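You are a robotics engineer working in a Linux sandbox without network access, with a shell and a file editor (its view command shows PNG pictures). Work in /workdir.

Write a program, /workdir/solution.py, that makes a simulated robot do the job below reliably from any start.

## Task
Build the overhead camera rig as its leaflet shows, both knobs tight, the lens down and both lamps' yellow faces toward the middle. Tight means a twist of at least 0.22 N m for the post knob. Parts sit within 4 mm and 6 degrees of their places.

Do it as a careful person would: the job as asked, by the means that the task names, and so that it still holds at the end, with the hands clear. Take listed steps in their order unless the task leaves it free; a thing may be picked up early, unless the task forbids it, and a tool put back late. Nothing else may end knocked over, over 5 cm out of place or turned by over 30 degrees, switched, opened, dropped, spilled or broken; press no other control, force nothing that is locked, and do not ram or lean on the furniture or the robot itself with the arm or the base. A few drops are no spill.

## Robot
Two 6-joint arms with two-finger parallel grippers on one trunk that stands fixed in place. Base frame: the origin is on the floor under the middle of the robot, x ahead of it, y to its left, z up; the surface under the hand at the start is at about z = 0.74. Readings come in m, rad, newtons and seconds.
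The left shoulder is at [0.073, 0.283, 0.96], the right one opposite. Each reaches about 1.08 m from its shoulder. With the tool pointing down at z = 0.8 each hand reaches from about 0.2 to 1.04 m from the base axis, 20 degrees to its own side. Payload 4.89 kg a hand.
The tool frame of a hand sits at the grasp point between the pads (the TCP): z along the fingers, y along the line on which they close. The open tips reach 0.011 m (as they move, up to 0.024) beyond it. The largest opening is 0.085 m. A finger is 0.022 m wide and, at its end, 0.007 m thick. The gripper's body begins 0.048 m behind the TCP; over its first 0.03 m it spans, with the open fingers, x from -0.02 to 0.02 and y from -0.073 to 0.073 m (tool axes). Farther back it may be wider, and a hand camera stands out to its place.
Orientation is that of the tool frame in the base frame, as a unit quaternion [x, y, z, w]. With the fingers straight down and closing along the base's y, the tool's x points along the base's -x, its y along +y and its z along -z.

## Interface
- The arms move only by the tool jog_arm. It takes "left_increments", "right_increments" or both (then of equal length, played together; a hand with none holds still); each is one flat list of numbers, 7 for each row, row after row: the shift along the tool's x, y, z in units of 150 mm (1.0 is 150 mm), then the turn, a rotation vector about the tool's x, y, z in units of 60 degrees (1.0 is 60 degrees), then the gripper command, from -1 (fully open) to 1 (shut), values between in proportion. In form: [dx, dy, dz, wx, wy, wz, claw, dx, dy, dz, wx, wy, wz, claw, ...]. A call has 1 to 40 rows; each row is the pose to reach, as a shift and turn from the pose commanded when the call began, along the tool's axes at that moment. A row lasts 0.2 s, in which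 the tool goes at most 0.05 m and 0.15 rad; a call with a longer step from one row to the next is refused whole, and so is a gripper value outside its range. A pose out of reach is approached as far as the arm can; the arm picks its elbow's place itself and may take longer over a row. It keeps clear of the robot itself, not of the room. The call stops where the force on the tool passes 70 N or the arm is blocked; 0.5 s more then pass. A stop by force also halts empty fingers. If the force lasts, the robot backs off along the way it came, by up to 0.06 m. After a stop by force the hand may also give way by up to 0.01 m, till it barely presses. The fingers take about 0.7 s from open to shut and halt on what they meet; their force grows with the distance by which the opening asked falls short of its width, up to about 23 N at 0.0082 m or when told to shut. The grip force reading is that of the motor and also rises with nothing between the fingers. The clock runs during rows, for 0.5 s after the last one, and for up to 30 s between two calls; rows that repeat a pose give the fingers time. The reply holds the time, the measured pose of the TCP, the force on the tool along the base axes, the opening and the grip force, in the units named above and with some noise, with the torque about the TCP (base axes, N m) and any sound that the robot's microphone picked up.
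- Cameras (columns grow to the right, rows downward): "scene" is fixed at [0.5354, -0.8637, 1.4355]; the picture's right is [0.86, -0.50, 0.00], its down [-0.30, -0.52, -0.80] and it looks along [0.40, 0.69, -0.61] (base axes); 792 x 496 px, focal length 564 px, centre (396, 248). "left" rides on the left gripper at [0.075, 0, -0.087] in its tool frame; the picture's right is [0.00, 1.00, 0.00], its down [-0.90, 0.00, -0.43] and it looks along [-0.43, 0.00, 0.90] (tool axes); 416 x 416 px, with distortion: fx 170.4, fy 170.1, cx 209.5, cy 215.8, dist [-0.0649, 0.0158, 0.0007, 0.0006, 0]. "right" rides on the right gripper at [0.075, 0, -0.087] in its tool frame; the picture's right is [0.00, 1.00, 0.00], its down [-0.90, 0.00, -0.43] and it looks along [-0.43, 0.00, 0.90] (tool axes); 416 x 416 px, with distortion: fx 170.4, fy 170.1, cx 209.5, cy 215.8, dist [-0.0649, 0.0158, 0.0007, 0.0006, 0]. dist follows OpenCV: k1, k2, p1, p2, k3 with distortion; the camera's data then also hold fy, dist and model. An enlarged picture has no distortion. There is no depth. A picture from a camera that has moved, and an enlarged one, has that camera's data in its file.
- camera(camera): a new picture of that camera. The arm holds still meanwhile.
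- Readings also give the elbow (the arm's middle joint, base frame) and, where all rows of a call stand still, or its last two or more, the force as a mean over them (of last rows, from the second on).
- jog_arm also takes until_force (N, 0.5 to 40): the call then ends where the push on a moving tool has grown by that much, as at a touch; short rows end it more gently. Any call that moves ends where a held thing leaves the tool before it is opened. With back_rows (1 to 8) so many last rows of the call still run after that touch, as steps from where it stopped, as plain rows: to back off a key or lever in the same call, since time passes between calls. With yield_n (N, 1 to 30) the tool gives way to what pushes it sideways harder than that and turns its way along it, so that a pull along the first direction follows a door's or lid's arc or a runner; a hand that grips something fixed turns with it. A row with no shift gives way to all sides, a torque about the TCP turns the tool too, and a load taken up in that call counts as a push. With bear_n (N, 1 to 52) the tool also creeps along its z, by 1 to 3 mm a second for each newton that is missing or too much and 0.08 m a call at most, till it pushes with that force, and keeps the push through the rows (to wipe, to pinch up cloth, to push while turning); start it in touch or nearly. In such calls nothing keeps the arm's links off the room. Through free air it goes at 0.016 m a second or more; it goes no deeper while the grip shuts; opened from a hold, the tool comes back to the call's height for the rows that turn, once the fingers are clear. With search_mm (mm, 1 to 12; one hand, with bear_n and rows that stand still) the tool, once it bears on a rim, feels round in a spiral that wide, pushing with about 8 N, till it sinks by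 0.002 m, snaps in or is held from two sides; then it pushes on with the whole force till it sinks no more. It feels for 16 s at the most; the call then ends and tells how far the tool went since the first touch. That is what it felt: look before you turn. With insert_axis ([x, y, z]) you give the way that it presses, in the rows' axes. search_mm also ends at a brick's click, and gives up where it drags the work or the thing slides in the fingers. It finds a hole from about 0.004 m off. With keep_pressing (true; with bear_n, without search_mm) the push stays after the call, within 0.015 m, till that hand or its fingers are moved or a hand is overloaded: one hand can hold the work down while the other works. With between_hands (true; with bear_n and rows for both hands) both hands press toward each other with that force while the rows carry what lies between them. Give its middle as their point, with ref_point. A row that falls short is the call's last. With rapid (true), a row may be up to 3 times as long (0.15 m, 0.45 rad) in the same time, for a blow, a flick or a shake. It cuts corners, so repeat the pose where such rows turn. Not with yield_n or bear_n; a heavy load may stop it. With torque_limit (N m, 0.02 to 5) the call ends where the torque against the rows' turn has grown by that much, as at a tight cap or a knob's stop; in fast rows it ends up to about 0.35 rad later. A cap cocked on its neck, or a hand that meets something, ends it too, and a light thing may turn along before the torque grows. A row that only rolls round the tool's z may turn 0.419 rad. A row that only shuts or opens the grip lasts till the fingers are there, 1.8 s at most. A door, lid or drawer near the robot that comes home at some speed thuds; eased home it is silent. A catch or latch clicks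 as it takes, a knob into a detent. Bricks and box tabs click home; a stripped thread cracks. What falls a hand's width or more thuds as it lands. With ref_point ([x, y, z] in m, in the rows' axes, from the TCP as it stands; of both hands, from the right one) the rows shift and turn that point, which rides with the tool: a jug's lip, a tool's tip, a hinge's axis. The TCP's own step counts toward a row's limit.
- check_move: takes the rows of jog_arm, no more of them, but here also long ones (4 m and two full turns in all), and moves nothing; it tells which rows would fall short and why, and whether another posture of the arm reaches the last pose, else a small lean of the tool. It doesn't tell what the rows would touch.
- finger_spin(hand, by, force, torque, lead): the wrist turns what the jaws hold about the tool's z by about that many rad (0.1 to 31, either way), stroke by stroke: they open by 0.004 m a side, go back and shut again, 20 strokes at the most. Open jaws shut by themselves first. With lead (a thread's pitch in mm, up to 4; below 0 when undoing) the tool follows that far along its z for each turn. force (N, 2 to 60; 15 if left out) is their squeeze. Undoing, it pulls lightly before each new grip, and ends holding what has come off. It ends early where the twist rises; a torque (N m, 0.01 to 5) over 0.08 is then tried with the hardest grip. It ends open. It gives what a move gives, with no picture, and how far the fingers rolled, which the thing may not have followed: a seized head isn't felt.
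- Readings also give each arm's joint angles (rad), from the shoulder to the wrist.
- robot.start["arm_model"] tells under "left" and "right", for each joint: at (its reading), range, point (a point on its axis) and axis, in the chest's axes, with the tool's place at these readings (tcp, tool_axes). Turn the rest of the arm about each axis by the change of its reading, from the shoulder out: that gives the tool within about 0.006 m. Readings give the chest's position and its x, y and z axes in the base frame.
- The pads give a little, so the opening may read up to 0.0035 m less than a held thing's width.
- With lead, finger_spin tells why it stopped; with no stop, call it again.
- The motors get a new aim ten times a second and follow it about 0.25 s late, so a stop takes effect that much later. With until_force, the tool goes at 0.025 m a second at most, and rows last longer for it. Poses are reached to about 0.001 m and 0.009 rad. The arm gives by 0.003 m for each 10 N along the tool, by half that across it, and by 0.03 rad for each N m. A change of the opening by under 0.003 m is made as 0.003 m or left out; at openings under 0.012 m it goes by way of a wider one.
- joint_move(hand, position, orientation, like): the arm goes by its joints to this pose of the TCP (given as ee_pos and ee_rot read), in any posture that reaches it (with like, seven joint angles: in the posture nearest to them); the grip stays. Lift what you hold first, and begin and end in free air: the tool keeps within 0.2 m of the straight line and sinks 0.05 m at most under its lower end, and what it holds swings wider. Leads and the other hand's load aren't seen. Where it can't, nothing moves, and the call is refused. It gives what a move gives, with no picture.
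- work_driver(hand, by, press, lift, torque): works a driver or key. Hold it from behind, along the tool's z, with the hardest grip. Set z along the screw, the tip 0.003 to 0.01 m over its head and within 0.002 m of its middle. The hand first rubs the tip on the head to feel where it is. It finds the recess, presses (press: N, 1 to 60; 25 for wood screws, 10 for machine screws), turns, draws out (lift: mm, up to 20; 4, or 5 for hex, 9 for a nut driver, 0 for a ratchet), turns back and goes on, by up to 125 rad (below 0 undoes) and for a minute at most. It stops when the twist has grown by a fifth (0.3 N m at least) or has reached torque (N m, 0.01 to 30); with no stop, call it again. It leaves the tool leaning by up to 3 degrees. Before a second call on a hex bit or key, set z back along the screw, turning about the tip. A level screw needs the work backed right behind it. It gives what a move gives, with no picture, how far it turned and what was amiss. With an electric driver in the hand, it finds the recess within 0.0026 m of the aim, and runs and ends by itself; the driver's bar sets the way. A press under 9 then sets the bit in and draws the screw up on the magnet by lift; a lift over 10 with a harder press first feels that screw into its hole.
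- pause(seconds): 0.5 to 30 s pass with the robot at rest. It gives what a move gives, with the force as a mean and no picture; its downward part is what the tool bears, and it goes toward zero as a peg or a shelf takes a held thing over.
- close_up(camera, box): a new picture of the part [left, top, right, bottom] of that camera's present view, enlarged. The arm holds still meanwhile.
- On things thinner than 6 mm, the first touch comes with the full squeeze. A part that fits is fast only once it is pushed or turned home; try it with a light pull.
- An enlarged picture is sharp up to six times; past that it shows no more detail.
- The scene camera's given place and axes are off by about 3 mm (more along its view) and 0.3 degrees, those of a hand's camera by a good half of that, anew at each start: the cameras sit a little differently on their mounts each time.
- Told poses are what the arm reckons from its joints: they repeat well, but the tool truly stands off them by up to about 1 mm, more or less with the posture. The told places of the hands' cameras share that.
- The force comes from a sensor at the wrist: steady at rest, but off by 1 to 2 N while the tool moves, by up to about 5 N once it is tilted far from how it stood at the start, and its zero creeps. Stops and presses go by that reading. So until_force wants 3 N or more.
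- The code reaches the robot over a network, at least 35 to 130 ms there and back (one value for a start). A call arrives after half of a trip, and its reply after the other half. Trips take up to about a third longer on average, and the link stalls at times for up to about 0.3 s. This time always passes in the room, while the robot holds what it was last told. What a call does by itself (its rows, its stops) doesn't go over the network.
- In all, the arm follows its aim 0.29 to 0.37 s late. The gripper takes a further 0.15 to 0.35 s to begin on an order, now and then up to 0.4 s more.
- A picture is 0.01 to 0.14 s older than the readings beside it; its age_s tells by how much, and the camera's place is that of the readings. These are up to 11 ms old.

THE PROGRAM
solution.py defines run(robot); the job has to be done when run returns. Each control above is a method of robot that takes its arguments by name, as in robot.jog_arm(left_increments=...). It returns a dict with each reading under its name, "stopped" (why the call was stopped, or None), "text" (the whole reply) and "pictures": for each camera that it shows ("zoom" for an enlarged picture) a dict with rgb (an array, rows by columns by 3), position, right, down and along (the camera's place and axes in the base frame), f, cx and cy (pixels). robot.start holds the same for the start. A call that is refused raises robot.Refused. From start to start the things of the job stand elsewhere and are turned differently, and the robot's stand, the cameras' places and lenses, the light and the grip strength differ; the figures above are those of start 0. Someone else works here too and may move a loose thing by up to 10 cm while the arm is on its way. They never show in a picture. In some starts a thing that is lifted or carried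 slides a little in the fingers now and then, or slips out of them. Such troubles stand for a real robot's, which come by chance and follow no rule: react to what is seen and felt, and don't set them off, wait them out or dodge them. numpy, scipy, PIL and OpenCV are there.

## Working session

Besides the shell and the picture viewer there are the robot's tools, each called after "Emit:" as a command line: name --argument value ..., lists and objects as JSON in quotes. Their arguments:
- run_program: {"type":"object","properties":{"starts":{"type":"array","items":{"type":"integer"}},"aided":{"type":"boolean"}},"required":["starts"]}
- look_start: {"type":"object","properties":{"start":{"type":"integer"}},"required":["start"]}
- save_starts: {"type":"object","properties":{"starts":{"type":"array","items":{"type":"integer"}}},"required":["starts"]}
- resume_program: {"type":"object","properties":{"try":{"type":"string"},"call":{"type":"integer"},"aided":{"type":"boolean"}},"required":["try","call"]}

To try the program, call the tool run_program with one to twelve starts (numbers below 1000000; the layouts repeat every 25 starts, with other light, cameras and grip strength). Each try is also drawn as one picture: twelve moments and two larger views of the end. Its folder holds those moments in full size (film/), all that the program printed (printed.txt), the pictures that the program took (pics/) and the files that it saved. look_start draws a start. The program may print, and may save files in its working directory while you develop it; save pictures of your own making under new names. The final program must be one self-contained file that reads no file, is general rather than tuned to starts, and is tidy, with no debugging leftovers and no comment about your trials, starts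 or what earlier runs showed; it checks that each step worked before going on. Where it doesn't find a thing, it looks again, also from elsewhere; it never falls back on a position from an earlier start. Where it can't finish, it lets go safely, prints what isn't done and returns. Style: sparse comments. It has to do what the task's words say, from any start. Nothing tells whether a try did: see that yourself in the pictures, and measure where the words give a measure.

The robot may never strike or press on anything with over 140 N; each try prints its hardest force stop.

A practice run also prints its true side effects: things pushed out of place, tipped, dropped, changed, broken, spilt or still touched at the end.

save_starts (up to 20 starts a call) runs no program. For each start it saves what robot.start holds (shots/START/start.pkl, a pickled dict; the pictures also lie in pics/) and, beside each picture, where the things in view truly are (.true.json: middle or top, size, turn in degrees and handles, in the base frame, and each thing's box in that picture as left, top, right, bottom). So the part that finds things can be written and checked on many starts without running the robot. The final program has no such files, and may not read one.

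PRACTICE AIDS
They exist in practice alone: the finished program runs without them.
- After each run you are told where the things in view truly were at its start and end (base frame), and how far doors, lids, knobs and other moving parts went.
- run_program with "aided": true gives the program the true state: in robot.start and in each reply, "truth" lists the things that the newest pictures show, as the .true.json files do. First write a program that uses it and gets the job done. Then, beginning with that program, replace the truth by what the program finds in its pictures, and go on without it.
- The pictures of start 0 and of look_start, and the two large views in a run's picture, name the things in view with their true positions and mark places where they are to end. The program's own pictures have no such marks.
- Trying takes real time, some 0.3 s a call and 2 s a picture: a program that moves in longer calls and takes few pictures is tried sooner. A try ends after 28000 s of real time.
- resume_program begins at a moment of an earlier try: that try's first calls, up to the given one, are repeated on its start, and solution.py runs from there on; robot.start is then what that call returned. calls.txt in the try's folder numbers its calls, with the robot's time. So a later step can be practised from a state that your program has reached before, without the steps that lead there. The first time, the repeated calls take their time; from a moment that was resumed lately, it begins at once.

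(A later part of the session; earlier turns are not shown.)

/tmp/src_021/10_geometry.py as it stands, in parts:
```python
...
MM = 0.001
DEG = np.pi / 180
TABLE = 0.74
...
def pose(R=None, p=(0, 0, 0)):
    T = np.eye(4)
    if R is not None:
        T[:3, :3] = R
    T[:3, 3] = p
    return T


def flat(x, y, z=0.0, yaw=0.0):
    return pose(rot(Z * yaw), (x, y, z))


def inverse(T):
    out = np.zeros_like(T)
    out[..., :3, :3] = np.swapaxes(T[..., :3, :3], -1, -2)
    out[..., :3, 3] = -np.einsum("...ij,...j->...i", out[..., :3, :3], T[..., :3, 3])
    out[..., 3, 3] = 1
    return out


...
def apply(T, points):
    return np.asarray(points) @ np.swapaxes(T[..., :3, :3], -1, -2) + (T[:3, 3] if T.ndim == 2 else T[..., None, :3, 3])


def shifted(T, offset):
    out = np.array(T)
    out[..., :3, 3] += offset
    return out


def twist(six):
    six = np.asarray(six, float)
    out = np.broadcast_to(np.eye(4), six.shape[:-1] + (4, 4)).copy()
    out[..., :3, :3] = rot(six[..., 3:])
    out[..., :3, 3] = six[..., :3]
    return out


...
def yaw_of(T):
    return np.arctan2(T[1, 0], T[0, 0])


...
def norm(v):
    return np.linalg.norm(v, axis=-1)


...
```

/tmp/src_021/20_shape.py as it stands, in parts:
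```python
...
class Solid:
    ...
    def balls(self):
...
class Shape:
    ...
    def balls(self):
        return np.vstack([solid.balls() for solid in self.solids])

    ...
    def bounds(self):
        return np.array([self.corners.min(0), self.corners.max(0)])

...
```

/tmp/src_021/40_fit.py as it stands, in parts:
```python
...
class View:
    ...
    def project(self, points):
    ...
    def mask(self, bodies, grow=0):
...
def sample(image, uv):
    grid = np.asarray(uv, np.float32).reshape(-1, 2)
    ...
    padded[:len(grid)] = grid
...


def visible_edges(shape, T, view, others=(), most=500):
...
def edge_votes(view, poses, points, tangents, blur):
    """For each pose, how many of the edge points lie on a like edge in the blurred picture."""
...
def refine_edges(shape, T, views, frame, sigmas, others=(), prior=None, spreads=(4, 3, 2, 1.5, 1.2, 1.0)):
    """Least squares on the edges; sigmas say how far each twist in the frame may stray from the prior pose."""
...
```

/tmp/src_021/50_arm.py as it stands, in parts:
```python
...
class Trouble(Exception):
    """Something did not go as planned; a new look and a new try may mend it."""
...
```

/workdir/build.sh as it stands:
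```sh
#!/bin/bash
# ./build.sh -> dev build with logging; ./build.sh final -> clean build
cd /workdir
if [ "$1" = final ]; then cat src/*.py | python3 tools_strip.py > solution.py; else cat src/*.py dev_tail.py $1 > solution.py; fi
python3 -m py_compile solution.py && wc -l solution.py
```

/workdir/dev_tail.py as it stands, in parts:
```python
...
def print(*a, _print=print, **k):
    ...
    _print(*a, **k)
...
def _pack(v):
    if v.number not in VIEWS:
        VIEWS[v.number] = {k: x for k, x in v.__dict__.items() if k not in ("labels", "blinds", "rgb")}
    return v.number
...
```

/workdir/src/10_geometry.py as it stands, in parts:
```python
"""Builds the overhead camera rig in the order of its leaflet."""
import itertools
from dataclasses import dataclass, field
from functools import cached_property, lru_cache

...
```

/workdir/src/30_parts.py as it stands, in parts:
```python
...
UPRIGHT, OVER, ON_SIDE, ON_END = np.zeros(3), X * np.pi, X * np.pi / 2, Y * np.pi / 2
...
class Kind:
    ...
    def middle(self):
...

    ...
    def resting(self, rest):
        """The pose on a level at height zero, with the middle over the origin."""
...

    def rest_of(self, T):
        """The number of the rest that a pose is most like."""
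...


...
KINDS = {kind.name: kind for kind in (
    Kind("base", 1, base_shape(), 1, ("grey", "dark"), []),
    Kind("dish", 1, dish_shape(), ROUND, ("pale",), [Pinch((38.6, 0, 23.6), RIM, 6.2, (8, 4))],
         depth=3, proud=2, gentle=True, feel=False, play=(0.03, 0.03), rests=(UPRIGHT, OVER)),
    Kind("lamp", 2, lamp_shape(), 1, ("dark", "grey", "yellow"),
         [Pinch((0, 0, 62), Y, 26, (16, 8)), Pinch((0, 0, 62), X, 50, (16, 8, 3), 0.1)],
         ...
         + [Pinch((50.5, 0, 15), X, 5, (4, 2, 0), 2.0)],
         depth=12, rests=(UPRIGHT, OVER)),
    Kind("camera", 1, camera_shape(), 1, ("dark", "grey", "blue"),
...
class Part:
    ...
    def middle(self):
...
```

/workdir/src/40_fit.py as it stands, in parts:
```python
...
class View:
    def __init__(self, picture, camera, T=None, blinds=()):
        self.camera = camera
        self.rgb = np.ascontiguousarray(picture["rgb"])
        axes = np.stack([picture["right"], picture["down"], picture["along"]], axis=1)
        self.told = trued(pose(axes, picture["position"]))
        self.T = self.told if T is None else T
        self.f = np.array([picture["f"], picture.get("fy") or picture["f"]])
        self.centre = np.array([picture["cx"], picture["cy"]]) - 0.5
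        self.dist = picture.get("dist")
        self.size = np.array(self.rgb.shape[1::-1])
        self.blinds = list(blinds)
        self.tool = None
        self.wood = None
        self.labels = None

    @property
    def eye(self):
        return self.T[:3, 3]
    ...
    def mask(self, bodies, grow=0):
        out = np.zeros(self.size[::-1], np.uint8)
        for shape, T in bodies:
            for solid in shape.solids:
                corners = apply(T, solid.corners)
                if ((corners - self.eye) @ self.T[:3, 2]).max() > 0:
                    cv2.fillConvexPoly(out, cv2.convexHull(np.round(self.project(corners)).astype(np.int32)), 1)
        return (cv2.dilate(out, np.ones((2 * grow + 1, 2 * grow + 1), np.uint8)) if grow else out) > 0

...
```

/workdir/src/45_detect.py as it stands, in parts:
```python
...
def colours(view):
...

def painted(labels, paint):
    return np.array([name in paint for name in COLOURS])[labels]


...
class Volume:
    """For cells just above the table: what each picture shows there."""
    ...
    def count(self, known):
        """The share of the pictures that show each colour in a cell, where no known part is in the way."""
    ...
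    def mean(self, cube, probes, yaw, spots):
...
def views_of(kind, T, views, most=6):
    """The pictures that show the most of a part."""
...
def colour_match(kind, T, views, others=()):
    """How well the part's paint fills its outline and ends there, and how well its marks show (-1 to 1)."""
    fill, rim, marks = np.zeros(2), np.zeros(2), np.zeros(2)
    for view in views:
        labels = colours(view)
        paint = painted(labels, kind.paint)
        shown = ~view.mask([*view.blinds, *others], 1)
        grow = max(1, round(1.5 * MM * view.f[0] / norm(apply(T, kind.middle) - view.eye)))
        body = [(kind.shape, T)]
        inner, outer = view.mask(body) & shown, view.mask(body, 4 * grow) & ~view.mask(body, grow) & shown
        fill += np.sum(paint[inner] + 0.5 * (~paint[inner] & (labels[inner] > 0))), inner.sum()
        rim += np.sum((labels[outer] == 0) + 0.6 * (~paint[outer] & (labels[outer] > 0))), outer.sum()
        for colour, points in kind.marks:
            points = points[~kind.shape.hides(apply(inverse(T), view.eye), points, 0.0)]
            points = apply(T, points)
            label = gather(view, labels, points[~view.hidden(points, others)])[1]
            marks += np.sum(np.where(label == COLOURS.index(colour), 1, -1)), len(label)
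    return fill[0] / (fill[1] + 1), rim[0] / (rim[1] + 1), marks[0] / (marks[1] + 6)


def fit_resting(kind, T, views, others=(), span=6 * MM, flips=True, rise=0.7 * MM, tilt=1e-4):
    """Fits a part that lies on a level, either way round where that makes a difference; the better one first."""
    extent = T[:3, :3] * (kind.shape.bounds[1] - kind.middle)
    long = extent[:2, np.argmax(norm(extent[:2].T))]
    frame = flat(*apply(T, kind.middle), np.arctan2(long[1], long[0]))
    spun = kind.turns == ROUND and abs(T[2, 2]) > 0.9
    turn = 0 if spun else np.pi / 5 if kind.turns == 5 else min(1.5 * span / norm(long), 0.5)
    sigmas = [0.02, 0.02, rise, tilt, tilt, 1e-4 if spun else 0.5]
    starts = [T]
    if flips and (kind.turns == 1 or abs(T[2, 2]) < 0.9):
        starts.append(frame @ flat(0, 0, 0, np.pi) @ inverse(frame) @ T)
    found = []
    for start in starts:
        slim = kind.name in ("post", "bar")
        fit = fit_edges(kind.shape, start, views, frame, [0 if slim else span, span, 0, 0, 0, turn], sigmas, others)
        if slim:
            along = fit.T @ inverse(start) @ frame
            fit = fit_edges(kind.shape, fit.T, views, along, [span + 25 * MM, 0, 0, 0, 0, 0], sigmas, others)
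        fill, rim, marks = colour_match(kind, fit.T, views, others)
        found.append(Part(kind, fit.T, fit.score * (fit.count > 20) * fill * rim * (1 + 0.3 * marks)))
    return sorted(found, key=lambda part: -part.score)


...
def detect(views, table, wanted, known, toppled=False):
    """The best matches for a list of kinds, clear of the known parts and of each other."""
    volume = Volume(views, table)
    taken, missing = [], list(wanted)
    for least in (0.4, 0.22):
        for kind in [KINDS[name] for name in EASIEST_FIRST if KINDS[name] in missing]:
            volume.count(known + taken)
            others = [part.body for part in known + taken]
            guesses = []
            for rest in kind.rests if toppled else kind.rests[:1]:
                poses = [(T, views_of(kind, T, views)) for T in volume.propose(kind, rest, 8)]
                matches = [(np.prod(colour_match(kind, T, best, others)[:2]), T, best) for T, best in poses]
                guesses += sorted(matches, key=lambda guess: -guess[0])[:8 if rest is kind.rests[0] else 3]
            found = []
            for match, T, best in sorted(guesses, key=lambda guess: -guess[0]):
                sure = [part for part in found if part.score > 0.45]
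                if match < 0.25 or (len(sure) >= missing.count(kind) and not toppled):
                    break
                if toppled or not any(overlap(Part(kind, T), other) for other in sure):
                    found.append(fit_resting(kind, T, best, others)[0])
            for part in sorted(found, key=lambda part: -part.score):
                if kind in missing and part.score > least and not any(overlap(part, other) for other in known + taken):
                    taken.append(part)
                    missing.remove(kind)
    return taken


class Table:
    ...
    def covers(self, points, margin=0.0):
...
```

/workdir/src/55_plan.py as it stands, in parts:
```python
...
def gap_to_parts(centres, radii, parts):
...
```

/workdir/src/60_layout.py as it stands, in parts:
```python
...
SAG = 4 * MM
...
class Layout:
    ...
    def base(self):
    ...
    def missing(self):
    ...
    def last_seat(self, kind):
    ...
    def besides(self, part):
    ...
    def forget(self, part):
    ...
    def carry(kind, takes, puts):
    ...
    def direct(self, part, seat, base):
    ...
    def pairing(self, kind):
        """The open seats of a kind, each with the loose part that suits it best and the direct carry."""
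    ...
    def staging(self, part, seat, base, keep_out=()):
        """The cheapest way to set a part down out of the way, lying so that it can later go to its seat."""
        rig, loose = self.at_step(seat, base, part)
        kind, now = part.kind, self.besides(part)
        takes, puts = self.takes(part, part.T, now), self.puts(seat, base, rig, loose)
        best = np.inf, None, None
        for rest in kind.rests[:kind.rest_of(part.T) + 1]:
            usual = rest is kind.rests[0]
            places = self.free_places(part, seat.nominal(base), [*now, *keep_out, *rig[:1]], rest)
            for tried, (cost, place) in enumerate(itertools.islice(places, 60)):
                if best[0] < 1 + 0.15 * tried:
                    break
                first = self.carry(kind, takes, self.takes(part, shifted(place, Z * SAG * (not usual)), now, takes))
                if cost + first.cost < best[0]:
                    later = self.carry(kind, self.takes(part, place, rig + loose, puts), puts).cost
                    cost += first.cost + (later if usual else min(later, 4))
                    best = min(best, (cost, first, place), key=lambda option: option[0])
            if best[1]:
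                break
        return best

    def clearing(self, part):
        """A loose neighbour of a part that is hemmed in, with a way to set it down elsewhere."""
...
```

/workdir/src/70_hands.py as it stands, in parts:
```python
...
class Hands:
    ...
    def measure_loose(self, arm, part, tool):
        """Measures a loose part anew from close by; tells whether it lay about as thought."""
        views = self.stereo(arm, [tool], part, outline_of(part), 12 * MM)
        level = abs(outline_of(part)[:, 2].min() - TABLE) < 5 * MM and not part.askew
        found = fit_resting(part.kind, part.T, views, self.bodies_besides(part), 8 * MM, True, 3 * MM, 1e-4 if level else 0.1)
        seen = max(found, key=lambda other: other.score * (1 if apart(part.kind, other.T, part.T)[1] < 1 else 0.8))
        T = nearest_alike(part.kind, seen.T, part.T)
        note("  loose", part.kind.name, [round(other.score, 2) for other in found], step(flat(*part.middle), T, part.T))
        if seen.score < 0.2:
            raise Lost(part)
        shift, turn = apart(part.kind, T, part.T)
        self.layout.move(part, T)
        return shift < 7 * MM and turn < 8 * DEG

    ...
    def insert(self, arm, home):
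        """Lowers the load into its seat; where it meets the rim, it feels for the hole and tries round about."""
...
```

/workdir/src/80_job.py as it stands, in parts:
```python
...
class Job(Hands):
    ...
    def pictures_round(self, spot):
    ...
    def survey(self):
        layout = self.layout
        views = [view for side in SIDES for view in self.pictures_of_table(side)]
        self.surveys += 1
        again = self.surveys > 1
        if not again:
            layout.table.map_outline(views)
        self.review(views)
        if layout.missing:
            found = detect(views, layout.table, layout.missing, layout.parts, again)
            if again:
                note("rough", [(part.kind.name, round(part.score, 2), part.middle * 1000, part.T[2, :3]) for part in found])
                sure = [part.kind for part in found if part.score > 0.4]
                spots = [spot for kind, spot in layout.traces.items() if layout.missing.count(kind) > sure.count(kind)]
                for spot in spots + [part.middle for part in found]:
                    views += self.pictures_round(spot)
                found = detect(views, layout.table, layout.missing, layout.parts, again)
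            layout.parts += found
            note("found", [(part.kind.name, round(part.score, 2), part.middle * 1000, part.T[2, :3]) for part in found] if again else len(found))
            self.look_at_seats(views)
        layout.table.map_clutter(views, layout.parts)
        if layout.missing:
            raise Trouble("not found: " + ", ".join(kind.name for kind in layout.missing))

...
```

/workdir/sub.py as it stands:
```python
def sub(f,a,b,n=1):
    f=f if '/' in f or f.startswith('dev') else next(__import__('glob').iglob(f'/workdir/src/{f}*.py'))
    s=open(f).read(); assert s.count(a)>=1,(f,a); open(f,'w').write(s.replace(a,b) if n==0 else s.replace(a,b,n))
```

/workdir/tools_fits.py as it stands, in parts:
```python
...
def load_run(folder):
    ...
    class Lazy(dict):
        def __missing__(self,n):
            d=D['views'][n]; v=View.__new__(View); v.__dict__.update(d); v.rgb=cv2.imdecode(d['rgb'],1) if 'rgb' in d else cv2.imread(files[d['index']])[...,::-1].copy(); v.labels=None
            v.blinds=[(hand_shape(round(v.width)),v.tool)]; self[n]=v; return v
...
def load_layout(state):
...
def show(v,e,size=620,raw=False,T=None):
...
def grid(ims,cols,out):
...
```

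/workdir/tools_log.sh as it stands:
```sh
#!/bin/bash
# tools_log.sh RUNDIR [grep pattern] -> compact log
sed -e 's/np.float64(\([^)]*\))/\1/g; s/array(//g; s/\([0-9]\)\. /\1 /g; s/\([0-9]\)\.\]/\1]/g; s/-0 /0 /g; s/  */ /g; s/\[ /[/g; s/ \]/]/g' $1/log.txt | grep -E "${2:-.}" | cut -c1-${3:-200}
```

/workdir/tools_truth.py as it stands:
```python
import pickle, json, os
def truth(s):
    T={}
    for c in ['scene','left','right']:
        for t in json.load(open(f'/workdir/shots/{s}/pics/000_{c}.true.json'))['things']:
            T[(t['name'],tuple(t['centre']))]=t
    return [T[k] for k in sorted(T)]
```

```bash
cd /workdir && ./tools_log.sh runs/026_start27 '^\[(5[6-9][0-9]|6[0-7][0-9])\]' 200; ./tools_log.sh runs/026_start32 '^\[(1[0-3][0-9]|[0-9][0-9])\]' 200; for s in 25 26 27 28 29 30 31 32 33 34; do ./tools_log.sh runs/026_start$s 'VERIFY' 100 | awk '{printf "%s %s | ", $3, $4} END {print ""}'; done
```

```text
[560] spin [-0.1 -0.1 36.9] 13.998 None
[562] spin [-0.9 0.6 34.8] 13.998 None
[564] STOP finger_spin the twist at the wrist rose to the torque asked for
[564] spin [0 -0.1 32] 10.018 the twist at the wrist rose to the torque asked for
[571] fixed knob 0.63 273 [-0.5 0 0.3 1.3 22.4 -505] [0.1 0.1 0.2]
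[571] VERIFY knob 0.63 [-0.5 0 0.3] 1.3
[571] MOUNT cradle 0.46 -1 lean [0, 0] t 1273.6
[577] fixed bar 0.76 1171 [0 -0.8 0.2 2.6 -6.2 8.4] [0.1 0.1 0.1]
[581] loose cradle [0.57] [1.2 1.1 -0.5 0 0 1.2]
[583] last 0.71 373
[587] grip right 0.0 0.05 [-0.1 1.2 -4.9 -4.4 0.7 -3.5]
[587] PRINT Trouble: the fingers did not get the cradle
[636] base seen 0.58 [-0.3 0.9 -0.2 0 0 -4.9]
[636] MOUNT cradle 0.46 -1 lean [0, 0] t 1343.0
[642] fixed bar 0.81 1173 [0 -0.5 -0.5 5.8 -3.7 8.8] [0.1 0.1 0.1]
[646] loose cradle [0.57] [10.8 0.2 0.1 0 0 2.4]
[646] MOUNT cradle 0.3 -1 lean [10, 10] t 1363.6
[652] fixed bar 0.79 1114 [0.1 -0.3 -0.3 5.3 -5.3 9.4] [0.1 0.1 0.1]
[656] loose cradle [0.63] [-0.1 0.1 0.3 0 0 0.6]
[658] last 0.74 356
[662] grip right 0.0499 0.05 [0.5 -0.2 -0.2 0 -2.9 1.6]
[664] load SUNK [0.54, 0.64, 0.66] [-0.5 -0.1 -0.3 0.1 4.4 0] 0.0499
[666] load [0.76, 0.78, 0.78] [0 0 0 0.1 0.1 -0.2] 0.0499
[668] load [0.74, 0.76, 0.76] [-0.1 0 0 0 0.1 -0.2] 0.0499
[671] probe [0 0] [-0.1 0.1 17.1 1.7 1 2.2] -> 0.1 True
[678] fixed cradle 0.63 683 [0 0.3 0.2 4 -1.8 1.4] [0 0.1 0.2]
[678] VERIFY cradle 0.63 [0 0.3 0.2] 0.3
[678] MOUNT camera 0.11 -1 lean [0, 0] t 1423.8
[48] found 14
[48] PRINT Trouble: not found: lamp
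[94] rough [('lamp', 0.3, [638.9, -20.7, 779.5]), [0., 0., -1]))]
[104] found [('lamp', 0.62, [639.7, -21.1, 780.6]), [0., 0., 1]))]
[104] FETCH cradle 3.4147
[110] loose cradle [0.57] [-0.4 -1.2 -0.2 0 0 -1.8]
[112] last 0.7 465
[119] grip right 0.0048 0.005 [-1.3 0.1 -1.5 1 -2 -0.3]
[121] load SLID [0.27, 0.6, 0.71] [3.6 0 -0.4 -0.2 5.4 -4.5] 0.0048
[123] load [0.76, 0.77, 0.77] [0 0 -0.1 1 -0.1 -0.6] 0.0048
[125] load [0.78, 0.79, 0.8] [0 0 -0.1 1.6 0 -0.7] 0.0048
[126] set down -0.0007 [-1.3 0.2 0.1]
[133] loose cradle [0.54] [-0.4 -0.8 -0.5 0 0 5.5]
[133] FETCH post 1.3638
dish 0.66 | lamp 0.68 | lamp 0.64 | hood 0.77 | hood 0.67 | post 0.48 | post 0.61 | bar 0.76 | knob 0.59 | knob 0.6 | cradle 0.65 | camera 0.81 | microphone 0.62 | windscreen 0.69 | 
dish 0.68 | lamp 0.67 | lamp 0.65 | hood 0.53 | hood 0.76 | post 0.55 | post 0.66 | bar 0.81 | knob 0.74 | knob 0.6 | cradle 0.69 | camera 0.78 | microphone 0.6 | windscreen 0.68 | 
dish 0.69 | lamp 0.69 | lamp 0.67 | hood 0.62 | hood 0.8 | post 0.57 | post 0.63 | bar 0.82 | knob 0.6 | knob 0.63 | cradle 0.63 | camera 0.84 | microphone 0.58 | windscreen 0.68 | 
dish 0.66 | lamp 0.7 | lamp 0.68 | hood 0.6 | hood 0.65 | post 0.58 | post 0.64 | bar 0.78 | knob 0.63 | knob 0.48 | cradle 0.62 | camera 0.79 | microphone 0.61 | windscreen 0.71 | 
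dish 0.71 | lamp 0.73 | lamp 0.67 | hood 0.71 | hood 0.78 | post 0.55 | post 0.61 | bar 0.8 | knob 0.59 | knob 0.68 | cradle 0.65 | camera 0.9 | microphone 0.74 | windscreen 0.78 | 
dish 0.71 | lamp 0.7 | lamp 0.7 | hood 0.6 | hood 0.8 | post 0.59 | post 0.66 | bar 0.82 | knob 0.58 | knob 0.66 | cradle 0.69 | camera 0.83 | microphone 0.64 | windscreen 0.64 | 
dish 0.66 | lamp 0.69 | lamp 0.73 | hood 0.66 | hood 0.78 | post 0.61 | post 0.66 | bar 0.82 | knob 0.57 | knob 0.63 | cradle 0.64 | camera 0.85 | microphone 0.67 | windscreen 0.69 | 
dish 0.72 | lamp 0.74 | lamp 0.66 | hood 0.8 | hood 0.68 | post 0.57 | post 0.61 | bar 0.82 | knob 0.62 | knob 0.68 | cradle 0.64 | camera 0.83 | microphone 0.64 | windscreen 0.72 | 
dish 0.65 | lamp 0.7 | lamp 0.65 | hood 0.7 | hood 0.73 | post 0.6 | post 0.64 | bar 0.8 | knob 0.67 | knob 0.68 | cradle 0.69 | camera 0.85 | microphone 0.64 | windscreen 0.7 | 
dish 0.57 | lamp 0.71 | lamp 0.57 | hood 0.83 | hood 0.79 | post 0.37 | post 0.53 | bar 0.79 | knob 0.69 | knob 0.66 | cradle 0.71 | camera 0.73 | microphone 0.62 | windscreen 0.59 | 
```

```bash
cd /workdir && grep -nE '^ *58[2-8]\b' runs/026_start27/calls.txt | cut -c1-420; head -c 600 runs/026_start27/calls.txt; cat src/35_kinematics.py | sed -n 55,100p; grep -h "grip " runs/026_start*/log.txt | sed -e 's/  */ /g' | awk '{print}' | grep -E "0.05 \[" | head -30
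```

```text
582:582 1297.4 s jog_arm
583:583 1297.4 s close_up
584:584 1299.3 s jog_arm
585:585 1301.8 s jog_arm
586:586 1303.9 s jog_arm
587:587 1304.9 s jog_arm
588:588 1306.6 s jog_arm
1 2.7 s jog_arm
2 3.5 s jog_arm
3 4.6 s jog_arm
4 6.9 s jog_arm
5 6.9 s close_up
6 7.1 s close_up
7 7.1 s close_up
8 7.2 s close_up
9 7.2 s close_up
10 9.5 s jog_arm
11 9.5 s close_up
12 9.6 s close_up
13 9.6 s close_up
14 9.7 s close_up
15 12.3 s jog_arm
16 12.4 s close_up
17 12.4 s close_up
18 12.5 s close_up
19 12.5 s close_up
20 14.8 s jog_arm
21 14.8 s close_up
22 14.9 s close_up
23 14.9 s close_up
24 15.0 s close_up
25 18.9 s jog_arm
26 19.8 s jog_arm
27 20.9 s jog_arm
28 23.1 s jog_arm
29 23.2 s close_up
30 23.3 s close_up
31 23.3 s close_up
32 23.4 s close_up
33 23.4 s close_up
34 25.7    centres = [first + (second - first) * t for t in (0, 0.3, 0.5, 0.7, 0.85)]
    centres += [second + side * left * d for d in (0.025, -0.025, -0.08)]
    centres += [third + link * d for d in (-0.025, 0.03)] + [wrist + z * d for d in (-0.025, 0.02, 0.06)]
    return T, np.stack(centres, axis=-2)


LINK_RADII = np.array([0.075, 0.055, 0.05, 0.05, 0.05] + [0.052] * 8)


def tip(width):
    """How far the fingertips stand beyond the TCP."""
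    return np.sqrt(0.0575 ** 2 - (0.037 - (0.0853 - width) / 2) ** 2) - 0.033


@lru_cache
def hand_balls(width_mm):
    half, end = width_mm / 2, tip(width_mm * MM) / MM
    balls = []
    for k in (-1, 1):
        balls += [(x, k * (half + 3.5), end - 3.5, 3.5) for x in (-7.5, 0, 7.5)]
        balls += [(x, k * (half + 7), end - back, 7) for x in (-5, 5) for back in (12, 22, 32)]
        balls += [(x, k * (half + 19), end - 49, 14) for x in (-5, 5)]
        balls += [(0, k * (half * 0.7 + 26), -55, 20), (0, k * 50, -82, 24), (0, k * 20, -68, 20)]
    balls += [(0, 0, -68, 20), (0, 0, -95, 38), (0, 0, -125, 41), (0, 0, -155, 43)]
    balls += [(82, 0, -102, 23), (58, 0, -118, 20), (-42, 0, -100, 20), (-42, 0, -117, 20)]
    return np.array(balls) * MM


@lru_cache
def hand_shape(width_mm):
    half, end = width_mm / 2, tip(width_mm * MM) / MM
    shape = Shape().box(22, 24, -75, -47, edges=False).lathe([(34, -62), (39, -75), (39, -125)], n=16)
    for k in (-1, 1):
        shape.box(11.3, 7.3, end - 38, end + 0.5, 0, k * (half + 7), edges=False)
        shape.prism(rectangle(19, 18, end - 37, 0, k * (half + 16)), rectangle(20, 35, -75, 0, k * 40), edges=False)
    return shape


def pad_edges(width_mm):
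    shape, end = Shape(), tip(width_mm * MM) / MM
    for k in (-1, 1):
        face, back, root = k * width_mm / 2, k * (width_mm / 2 + 6.6), end - 37.3
        shape.line([[11, face, end - 4], [11, face, root], [-11, face, root], [-11, face, end - 4]], False, 0.6)
        shape.line([[11, back, end - 4], [11, back, root], [11, face, root]], False, 0.6)
        shape.line([[7, face, end], [-7, face, end]], False, 0.6)
    return shape
[62] grip left 0.0499 0.05 [ 0.1 -0.2 -0.8 0.1 1. 0.7]
[428] grip left 0.0499 0.05 [ 0. 0.3 -0.9 -0.1 -1.5 4.8]
[565] grip right 0.0499 0.05 [ 0. 0.5 -0.8 2.9 0.6 1.2]
[415] grip right 0.0499 0.05 [ 0.2 0. -0.5 1.1 -1.1 1.7]
[551] grip right 0.0499 0.05 [ 0.4 -0.4 0. -1.2 -0.4 -2.5]
[62] grip left 0.0499 0.05 [-0.1 -0.1 0. -3.9 -0.3 4.6]
[229] grip left 0.0499 0.05 [ 0.2 -0.5 0.5 3.4 0.2 -3.9]
[450] grip right 0.0499 0.05 [-0.2 -0.4 -0.1 -4.1 0.8 3.5]
[587] grip right 0.0 0.05 [-0.1 1.2 -4.9 -4.4 0.7 -3.5]
[662] grip right 0.0499 0.05 [ 0.5 -0.2 -0.2 -0. -2.9 1.6]
[543] grip right 0.0499 0.05 [ 0.8 0.5 -0.6 3.2 -1.8 0.7]
[626] grip right 0.0499 0.05 [-0.1 0.6 0. 3.4 4.3 -1.1]
[760] grip right 0.0499 0.05 [-0.2 -0.5 0.1 -4.6 -3.5 1. ]
[61] grip right 0.05 0.05 [-0.2 0.1 0. 4.1 1. -2.8]
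[123] grip right 0.05 0.05 [-0.3 0.6 -0.2 -0.6 0.3 4.5]
[434] grip right 0.05 0.05 [-0.1 0. -0.3 3.4 -2.2 0.6]
[582] grip right 0.05 0.05 [-0.3 0.2 -0. -0.9 -0. 0.9]
[336] grip right 0.0499 0.05 [ 0.3 -0.1 -0.2 0.4 3.8 5.2]
[471] grip right 0.0499 0.05 [ 0.3 -0.2 0.1 -3.4 1.5 -0.6]
[375] grip right 0.0501 0.05 [-0.2 -0. -0.1 1.3 -0.5 1.2]
[513] grip right 0.0501 0.05 [ 0.5 -0.1 -1. 0.4 0.7 4.9]
[422] grip right 0.05 0.05 [ 0.3 -0.3 -0.3 -2.6 -1. -2.5]
[560] grip right 0.05 0.05 [ 0.1 -0.2 -0.6 -0.2 1.3 -4.3]
[390] grip left 0.0499 0.05 [-0.2 -0.4 -0.8 -2.8 -1.3 -2.6]
[533] grip right 0.0499 0.05 [ 0.1 -0.2 -0.3 -1.3 0.2 -0.4]
[64] grip right 0.0502 0.05 [-0.2 0.5 0.3 -2.7 -1.9 4.8]
[425] grip right 0.0502 0.05 [-0.2 0.1 -0.3 3.1 2. 4.5]
[541] grip right 0.0502 0.05 [-0.6 0.1 -0.4 -2.7 2. 3. ]
```

```bash
cd /workdir && cat > /tmp/e1.py <<'EOF'
from sub import sub
sub('30','rests=(UPRIGHT, -Y * 53.5 * DEG, OVER)','rests=(UPRIGHT, -Y * 53.5 * DEG, -Y * 78 * DEG, OVER)')
sub('70','''        part.T, part.askew = shifted(over, -Z * SAG), False
''','''        part.T, part.askew = shifted(over, -Z * SAG), False
        if part.kind.rest_of(place):
            self.layout.forget(part)
            raise Trouble(f"the {part.kind.name} is not upright yet")
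''')
EOF
PYTHONPATH=. python3 /tmp/e1.py && ./build.sh && cat > exp/topple.py <<'EOF'
"""offline: can the planner get a part from each rest to its seat?  usage: topple.py kind[,kind] [n]"""
import sys,time; sys.path.insert(0,'/workdir')
from tools_fits import *
np.set_printoptions(precision=2,suppress=True,linewidth=200)
rng=np.random.default_rng(int(sys.argv[3]) if len(sys.argv)>3 else 0)
for name in sys.argv[1].split(','):
    kind=KINDS[name]
    for r,rest in enumerate(kind.rests):
        if r==0 and name!='post': continue
        outs=[]
        for trial in range(int(sys.argv[2])):
            s=25+rng.integers(10); D=pickle.load(open(f'runs/026_start{s}/fits.pkl','rb'))
            order=list(KINDS)
            S=next(S for c,S in sorted(D['states'].items()) if S['parts'] and all(k is not None for n,T,k in S['seats'] if order.index(n)<order.index(name)) and (name!='dish' or True))
            L=load_layout(S)
            for seat in L.seats: seat.tight=True
            part=[p for p in L.loose if p.kind is kind][0]; m=part.middle; balls=kind.shape.balls
            for _ in range(200):
                T=flat(*(m[:2]+rng.normal(0,.04,2)),TABLE,rng.uniform(0,7))@kind.resting(rest)
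                if gap_to_parts(apply(T,balls[:,:3]),balls[:,3],L.besides(part))>0.002 and L.table.covers(apply(T,balls[:,:3])).all(): break
            part.T=T; t=time.time(); trail=''; mine=part
            for step in range(6):
                pair=[p for p in L.pairing(kind) if p[1] is mine][0]; seat,part,carry=pair
                cost,first,place=L.staging(part,seat,L.base.T) if carry.cost>2 else (np.inf,None,None)
                if np.isfinite(carry.cost) and carry.cost<cost+1: trail+='M'; break
                if first is None:
                    try: part,first,place=L.clearing(part); trail+='c'
                    except Trouble as e: trail+='X'+str(mine.middle[:2]); break
                k=part.kind.rest_of(place); trail+=str(k)
                if part.kind.name=='knob' and k==2: place=flat(*apply(place,kind.middle)[:2],TABLE,yaw_of(place))@kind.resting(kind.rests[1])
                part.T=place
            outs.append(f'{trail}({time.time()-t:.0f}s)')
        print(name,r,rest/DEG,*outs,flush=True)
EOF
(timeout 560 python3 exp/topple.py knob,dish,cradle,windscreen,microphone,post 4 > /tmp/o1.txt 2>&1 &) ; timeout 560 python3 exp/topple.py hood,lamp,camera 3 > /tmp/o2.txt 2>&1; sleep 5; cat /tmp/o1.txt /tmp/o2.txt
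```

```text
2320 solution.py
knob 1 [ -0.  -53.5  -0. ] 0M(1s) 0M(2s) 0M(1s) 0M(1s)
knob 2 [ -0. -78.  -0.] 0M(1s) 0M(2s) 0M(1s) 0M(1s)
knob 3 [180.   0.   0.] 20M(2s) 20M(3s) 20M(3s) 20M(3s)
dish 1 [180.   0.   0.] X[ 0.96 -0.31](2s) X[ 1.11 -0.53](1s) X[ 0.98 -0.26](2s) X[ 0.98 -0.45](2s)
hood 1 [90.  0.  0.] 1M(3s) M(1s) c0M(5s)
hood 2 [ 0. 90.  0.] M(1s) M(1s) M(1s)
hood 3 [180.   0.   0.] 1M(4s) 1M(4s) 2M(5s)
lamp 1 [90.  0.  0.] 1M(4s) M(1s) M(1s)
lamp 2 [-90.  -0.  -0.] M(1s) M(2s) M(1s)
lamp 3 [ 0. 90.  0.] M(1s) M(0s) M(1s)
lamp 4 [ -0. -90.  -0.] X[0.9  0.46](5s) M(1s) M(1s)
lamp 5 [180.   0.   0.] 1M(4s) 1M(4s) 1M(5s)
camera 1 [ 0. 38.  0.] M(0s) M(0s) M(0s)
camera 2 [ -0. -38.  -0.] M(0s) M(0s) M(0s)
camera 3 [ 0. 90.  0.] 0M(1s) 0M(1s) M(0s)
camera 4 [ -0. -90.  -0.] M(0s) M(0s) M(0s)
camera 5 [180.   0.   0.] 3M(4s) 3M(3s) 3M(4s)
camera 6 [90.  0.  0.] 1M(2s) 1M(2s) 1M(2s)
camera 7 [-90.  -0.  -0.] 1M(2s) 1M(2s) 1M(2s)
```

```bash
cd /workdir && sleep 45; cat /tmp/o1.txt | tail -5; ./tools_log.sh runs/025_start5 'DROP|PRINT|rough|found|gone' 220 | head -14;  ./tools_log.sh runs/025_start8 'DROP|PRINT|rough|found|gone' 220 | head -14; cat dev_common.py | head -30
```

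```text
knob 1 [ -0.  -53.5  -0. ] 0M(1s) 0M(2s) 0M(1s) 0M(1s)
knob 2 [ -0. -78.  -0.] 0M(1s) 0M(2s) 0M(1s) 0M(1s)
knob 3 [180.   0.   0.] 20M(2s) 20M(3s) 20M(3s) 20M(3s)
dish 1 [180.   0.   0.] X[ 0.96 -0.31](2s) X[ 1.11 -0.53](1s) X[ 0.98 -0.26](2s) X[ 0.98 -0.45](2s)
[48] found 15
[108] DROP dish 5 low 104 [901.2 -169.6 843.8]
[111] PRINT Trouble: the dish has left the fingers
[160] rough [('dish', 0.29, [920 , -190.3, 759.7]), [-0., -0., 1]))]
[172] found []
[172] PRINT Trouble: not found: dish
[218] rough [('dish', 0.26, [921.2, -191.1, 758.2]), [-0., -0., -1]))]
[230] found []
[230] PRINT Trouble: not found: dish
[276] rough []
[282] found []
[282] PRINT Trouble: not found: dish
[328] rough []
[334] found []
[48] found 15
[112] PRINT Trouble: the knob is not where it was
[158] rough [('knob', 0.61, [911.2, -509.4, 748.8]), [0., -0., 1]))]
[166] found [('knob', 0.6, [910.5, -510.2, 750]), [0., -0., 1]))]
[185] DROP dish 5 low 151 [972.2 -116.4 892]
[188] PRINT Trouble: the dish has left the fingers
[237] rough []
[243] found []
[243] PRINT Trouble: not found: dish
[289] rough [('dish', 0.64, [907.9, -1.3, 764.2]), [-0., -0., -1]))]
[295] found []
[295] PRINT Trouble: not found: dish
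[341] rough []
[347] found []
import pickle, numpy as np, glob, sys
np.set_printoptions(precision=2,suppress=True,linewidth=200)
from tools_sheet import sheet
from tools_truth import truth
for _f in sorted(glob.glob('/workdir/src/*.py')): exec(compile(open(_f).read(),_f,'exec'))
NAMES={'rig base':'base','cross bar':'bar','video lamp':'lamp','diffuser hood':'hood','square post':'post','camera cradle':'cradle','pocket camera':'camera','microphone':'microphone','microphone windscreen':'windscreen','prop dish':'dish','post knob':'knob'}
def draw(view,bodies,scale=2,im=None):
    if im is None: im=cv2.resize((255*(view.rgb/255.)**0.7).astype(np.uint8),None,fx=scale,fy=scale,interpolation=cv2.INTER_CUBIC)
    for k,(shape,T) in enumerate(bodies):
        P,t=visible_edges(shape,T,view,bodies[:k]+bodies[k+1:])
        if len(P)==0: continue
        uv,n=project_edges(view,T,P,t);o,w=match_edges(view,uv,n,1.0)
        for (u,v),ww in zip((uv+.5)*scale-.5,w): cv2.circle(im,(int(round(u*8)),int(round(v*8))),6,(0,255,0) if ww>.4 else (255,0,255),-1,cv2.LINE_AA,3)
    return im
def load_survey(s,folder=None):
    L=pickle.load(open(folder or f'/workdir/runs/006_start{s}/log.pkl','rb'))
    V=[]
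    for h in HANDS:
        p=[p for p in L if p['tag']=='fingers' and p['cam']==h][0];v=View(p,h);T=p['T'][h]
        f=fit_edges(pad_edges(85.3),T,[v],T,[.006]*3+[0]*3,[.004]*3+[.001]*3)
        mount=inverse(f.T)@v.told
        W=[View(p,h,p['T'][h]@mount,[(hand_shape(85),p['T'][h])]) for p in L if p['tag']=='survey' and p['cam']==h]
        w=wood_tone(W)
        for v in W: v.wood=w
        V+=W
    return V
def load_scene(s):
    parts,td=pickle.load(open(f'/workdir/scenes/scene{s}.pkl','rb'));table=Table();table.__dict__.update(td)
    return table,[Part(KINDS[n],T) for n,T in parts]
def note(*a): print(*a)
```

```bash
cd /workdir && cat /tmp/o1.txt | tail -5; pgrep -af topple; cat > /tmp/t6.py <<'EOF'
import sys; sys.path.insert(0,'/workdir')
from tools_fits import *
ims=[]
for s in (5,8):
    D=load_run(f'runs/025_start{s}')
    print([len(x) for x in D['surveys']], sorted(D['states']))
    ids=[n for x in D['surveys'][2:6] for n in x[16:]]
    print(ids)
    ims+=[show(D['view'][n],None,380,True) for n in ids[:4]]
grid(ims,4,'/tmp/a.png')
EOF
python3 /tmp/t6.py
```

```text
knob 1 [ -0.  -53.5  -0. ] 0M(1s) 0M(2s) 0M(1s) 0M(1s)
knob 2 [ -0. -78.  -0.] 0M(1s) 0M(2s) 0M(1s) 0M(1s)
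knob 3 [180.   0.   0.] 20M(2s) 20M(3s) 20M(3s) 20M(3s)
dish 1 [180.   0.   0.] X[ 0.96 -0.31](2s) X[ 1.11 -0.53](1s) X[ 0.98 -0.26](2s) X[ 0.98 -0.45](2s)
10100 timeout 560 python3 exp/topple.py knob,dish,cradle,windscreen,microphone,post 4
[16, 16, 16, 20, 16, 20, 16, 18, 16, 18, 16, 20, 16, 18] [0, 86, 114, 172, 230, 282, 334, 392]
[164, 166, 170, 172, 222, 224, 228, 230]
[16, 16, 16, 19, 16, 18, 16, 18, 16, 18, 16, 18, 16, 18, 16, 18, 16, 16, 16, 16, 16, 16] [0, 84, 112, 166, 191, 243, 295, 347, 399, 451, 503, 549, 595, 641]
[162, 164, 166, 241, 243]
```

View /tmp/a.png

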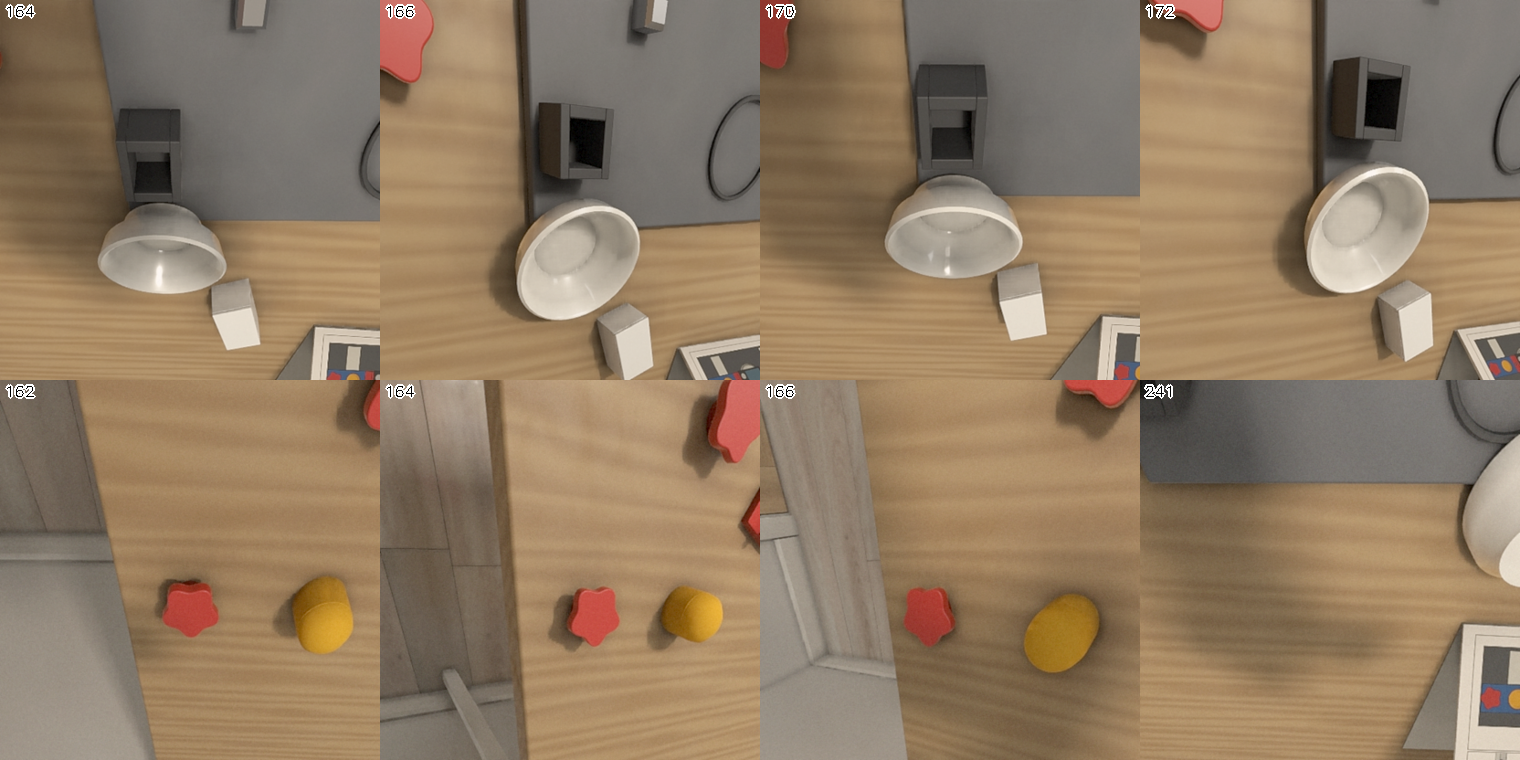

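```bash
cd /workdir; ps -o etime,time,rss -p 10102; cat /tmp/o1.txt | tail -4; pkill -f topple.py; timeout 100 python3 -X faulthandler -c "
import faulthandler,sys; faulthandler.dump_traceback_later(60,exit=True)
sys.argv=['x','cradle','2']; exec(open('exp/topple.py').read())" 2>&1 | tail -20
```

```text
    ELAPSED     TIME   RSS
      03:01 00:03:40 185076
knob 1 [ -0.  -53.5  -0. ] 0M(1s) 0M(2s) 0M(1s) 0M(1s)
knob 2 [ -0. -78.  -0.] 0M(1s) 0M(2s) 0M(1s) 0M(1s)
knob 3 [180.   0.   0.] 20M(2s) 20M(3s) 20M(3s) 20M(3s)
dish 1 [180.   0.   0.] X[ 0.96 -0.31](2s) X[ 1.11 -0.53](1s) X[ 0.98 -0.26](2s) X[ 0.98 -0.45](2s)
Timeout (0:01:00)!
Thread 0x00007f2ee12b0780 (most recent call first):
  File "/workdir/src/45_detect.py", line 235 in clutter
  File "/workdir/src/45_detect.py", line 241 in distance
  File "/workdir/src/55_plan.py", line 26 in gap_to_table
  File "/workdir/src/55_plan.py", line 191 in tool_access
  File "/workdir/src/55_plan.py", line 212 in access
  File "/workdir/src/60_layout.py", line 115 in takes
  File "/workdir/src/60_layout.py", line 193 in staging
  File "<string>", line 24 in <module>
  File "<string>", line 3 in <module>
```

```bash
cd /workdir && cat > /tmp/e2.py <<'EOF'
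from sub import sub
sub('30','depth=12, rests=(UPRIGHT, OVER))','depth=12, rests=(UPRIGHT, Y * 72 * DEG, OVER))')
sub('60','itertools.islice(places, 60)','itertools.islice(places, 60 if usual else 24)')
sub('40','''        self.labels = None

''','''        self.labels = None
        self.floor = None

''')
sub('40','''                if ((corners - self.eye) @ self.T[:3, 2]).max() > 0:''','''                if solid is not self.floor and ((corners - self.eye) @ self.T[:3, 2]).max() > 0:''')
sub('45','''def painted(labels, paint):''','''def overlook(base, views):
    """Lets the base's plate count as table, so that what has fallen onto it shows."""
    for view in views:
        colours(view)[view.mask([base.body], 2) & painted(colours(view), ("grey",))] = 0
        view.floor = base.kind.shape.solids[0]


def painted(labels, paint):''')
sub('45','''        fill, rim, marks = colour_match(kind, fit.T, views, others)
        found.append(Part(kind, fit.T, fit.score * (fit.count > 20) * fill * rim * (1 + 0.3 * marks)))
    return sorted(found, key=lambda part: -part.score)
''','''        found.append(rated(kind, fit, views, others))
    return sorted(found, key=lambda part: -part.score)


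def fit_leaning(kind, T, views, others):
    """Fits a part that may lie any way on others, by ever smaller random moves from a pose."""
    chance, shape = np.random.default_rng(0), kind.shape
    probes = kind.middle + 0.92 * (chance.permutation(shape.corners)[:80] - kind.middle)
    paints = [np.where(view.mask([*view.blinds, *others]), 0.6, painted(colours(view), kind.paint)).astype(np.float32) for view in views]
    sizes = np.repeat([7 * MM, min(0.4, 0.014 / norm(shape.bounds[1] - kind.middle))], 3)
    for size in 0.8 ** np.arange(10):
        frame = pose(None, apply(T, kind.middle))
        poses = frame @ twist(np.vstack([np.zeros(6), chance.normal(0, size * sizes, (500, 6))])) @ inverse(frame) @ T
        low = apply(poses, shape.corners)[..., 2].min(1) - TABLE
        poses[:, 2, 3] += np.clip(low, 0, 0.025) - low
        votes, fill = np.zeros((2, len(poses)))
        for view, paint in zip(views, paints):
            pixels = size * 3 * MM * view.f[0] / norm(frame[:3, 3] - view.eye)
            votes += edge_votes(view, poses, *visible_edges(shape, T, view, others, most=80), np.clip(round(pixels), 1, 6))
            fill += sample(paint, view.project(apply(poses, probes))).mean(1)
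        T = poses[np.argmax(votes * fill ** 6)]
    part = rated(kind, refine_edges(shape, T, views, frame, [4 * MM] * 3 + [0.1] * 3, others), views, others)
    part.askew = True
    return part
''')
sub('45','''def fit_resting(kind''','''def rated(kind, fit, views, others):
    fill, rim, marks = colour_match(kind, fit.T, views, others)
    return Part(kind, fit.T, fit.score * (fit.count > 20) * fill * rim * (1 + 0.3 * marks))


def fit_resting(kind''')
sub('45','''            for part in sorted(found, key=lambda part: -part.score):
                if kind in missing''','''            if toppled and sum(part.score > 0.5 for part in found) < missing.count(kind):
                for _, T, best in sorted(guesses, key=lambda guess: -guess[0])[:6]:
                    found.append(fit_leaning(kind, T, best, others))
                    found[-1].score *= 0.85
            for part in sorted(found, key=lambda part: -part.score):
                if kind in missing''')
sub('80','''        if layout.missing:
            found = detect(''','''        if layout.missing:
            overlook(layout.parts, views)
            found = detect(''')
sub('80','''                    views += self.pictures_round(spot)
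''','''                    views += self.pictures_round(spot)
                overlook(layout.parts, views)
''')
sub('45','''def overlook(base, views):''','''def overlook(parts, views):''')
sub('45','''    for view in views:
        colours(view)[view.mask([base.body], 2)''','''    for base, view in itertools.product([part for part in parts if part.kind.name == "base"], views):
        colours(view)[view.mask([base.body], 2)''')
EOF
PYTHONPATH=. python3 /tmp/e2.py && sed -i 's/v.labels=None$/v.labels=None; v.floor=None/' tools_fits.py && sed -i 's/("labels", "blinds", "rgb")/("labels", "blinds", "rgb", "floor")/' dev_tail.py && ./build.sh && cat > /tmp/t7.py <<'EOF'
import sys,time; sys.path.insert(0,'/workdir')
from tools_fits import *
ims=[]
for s,call,ks in ((5,114,(2,3)),(8,191,(4,5)),(8,243,(6,7))):
    D=load_run(f'runs/025_start{s}'); S=D['states'][call]; L=load_layout(S)
    ids=[n for k in ks for n in D['surveys'][k]]
    for n in ids: D['view'][n].wood=S['arms'][1 if D['view'][n].camera=='left' else -1][2]
    for sub in (ids[:32],ids):
        views=[D['view'][n] for n in sub]
        overlook(L.parts,views); t=time.time()
        found=detect(views,L.table,L.missing,L.parts,True)
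        print(s,call,len(sub),[k.name for k in L.missing],[(p.kind.name,round(p.score,2),p.askew,p.middle*1000,p.T[2,:3]) for p in found],round(time.time()-t))
    for p in found:
        e=dict(shape=p.kind.shape,fit=p.T,bodies=[q.body for q in L.parts],why='',kind=p.kind.name,score=p.score)
        ims+=[show(v,e,380) for v in views_of(p.kind,p.T,views)[:4]]
        seat=L.last_seat(p.kind); L.parts.append(p); print('direct',L.direct(p,seat,L.base.T).cost,'stage',L.staging(p,seat,L.base.T)[0])
grid(ims,4,'/tmp/a.png')
EOF
python3 /tmp/t7.py; timeout 300 python3 exp/topple.py windscreen,microphone,post,cradle 2
```

```text
2360 solution.py
5 114 32 ['dish'] [('dish', np.float64(0.57), True, array([ 911.96, -190.28,  763.67]), array([-0.32, -0.12,  0.94]))] 8
5 114 36 ['dish'] [('dish', np.float64(0.56), True, array([ 911.62, -189.88,  764.18]), array([-0.35, -0.02,  0.94]))] 8
direct 0.12383672356736408 stage 0.8548946899664394
8 191 32 ['dish'] [('dish', np.float64(0.53), False, array([907.99,  -0.68, 765.44]), array([-0.,  0., -1.]))] 2
8 191 34 ['dish'] [('dish', np.float64(0.59), True, array([912.09,  -1.41, 765.24]), array([-0.25, -0.06, -0.97]))] 6
direct inf stage inf
8 243 32 ['dish'] [('dish', np.float64(0.6), False, array([907.89,  -1.35, 764.15]), array([-0., -0., -1.]))] 3
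8 243 34 ['dish'] [('dish', np.float64(0.59), False, array([907.97,  -1.67, 764.7 ]), array([-0., -0., -1.]))] 3
windscreen 1 [ 0. 90.  0.] M(1s) M(0s)
microphone 1 [ 0.   93.78  0.  ] M(1s) M(1s)
post 0 [ 0. 90.  0.] M(2s) M(2s)
cradle 1 [ 0. 72.  0.] M(0s) 1M(2s)
cradle 2 [180.   0.   0.] 1M(2s) 1M(2s)Traceback (most recent call last):
  File "/tmp/t7.py", line 16, in <module>
    seat=L.last_seat(p.kind); L.parts.append(p); print('direct',L.direct(p,seat,L.base.T).cost,'stage',L.staging(p,seat,L.base.T)[0])
                                                                                ^^^^^^^^
AttributeError: 'NoneType' object has no attribute 'T'
```

```bash
cd /workdir && cat > /tmp/e3.py <<'EOF'
from sub import sub
import re
s=open('src/45_detect.py').read()
a=s.index('def overlook'); b=s.index('def painted')
s=s[:a]+'''def past_plate(views, parts):
    """The pictures with the base's plate counted as table, so that what has fallen onto it shows."""
    views = [copy(view) for view in views]
    for base, view in itertools.product([part for part in parts if part.kind.name == "base"], views):
        view.labels = colours(view) * ~(view.mask([base.body], 2) & painted(colours(view), ("grey",)))
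        view.floor = base.kind.shape.solids[0]
    return views


'''+s[b:]
open('src/45_detect.py','w').write(s)
sub('10','import itertools\n','import itertools\nfrom copy import copy\n')
sub('80','''            overlook(layout.parts, views)
            found = detect(''','''            found = detect(''')
sub('80','''                overlook(layout.parts, views)
''','')
sub('45','''    volume = Volume(views, table)
''','''    views = past_plate(views, known)
    volume = Volume(views, table)
''')
sub('70','''        level = abs(''','''        views = past_plate(views, self.layout.parts) if part.askew else views
        level = abs(''')
EOF
PYTHONPATH=. python3 /tmp/e3.py && ./build.sh && sed -i 's/overlook(L.parts,views); //; s/,(8,191,(4,5)),(8,243,(6,7)))/,(8,191,(4,5)))/' /tmp/t7.py && python3 /tmp/t7.py
```

```text
2363 solution.py
5 114 32 ['dish'] [('dish', np.float64(0.57), True, array([ 911.96, -190.28,  763.67]), array([-0.32, -0.12,  0.94]))] 9
5 114 36 ['dish'] [('dish', np.float64(0.56), True, array([ 911.62, -189.88,  764.18]), array([-0.35, -0.02,  0.94]))] 10
direct 0.12383672356736408 stage 0.8548946899664394
8 191 32 ['dish'] [('dish', np.float64(0.53), False, array([907.99,  -0.68, 765.44]), array([-0.,  0., -1.]))] 3
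8 191 34 ['dish'] [('dish', np.float64(0.59), True, array([912.09,  -1.41, 765.24]), array([-0.25, -0.06, -0.97]))] 7
direct inf stage inf
```

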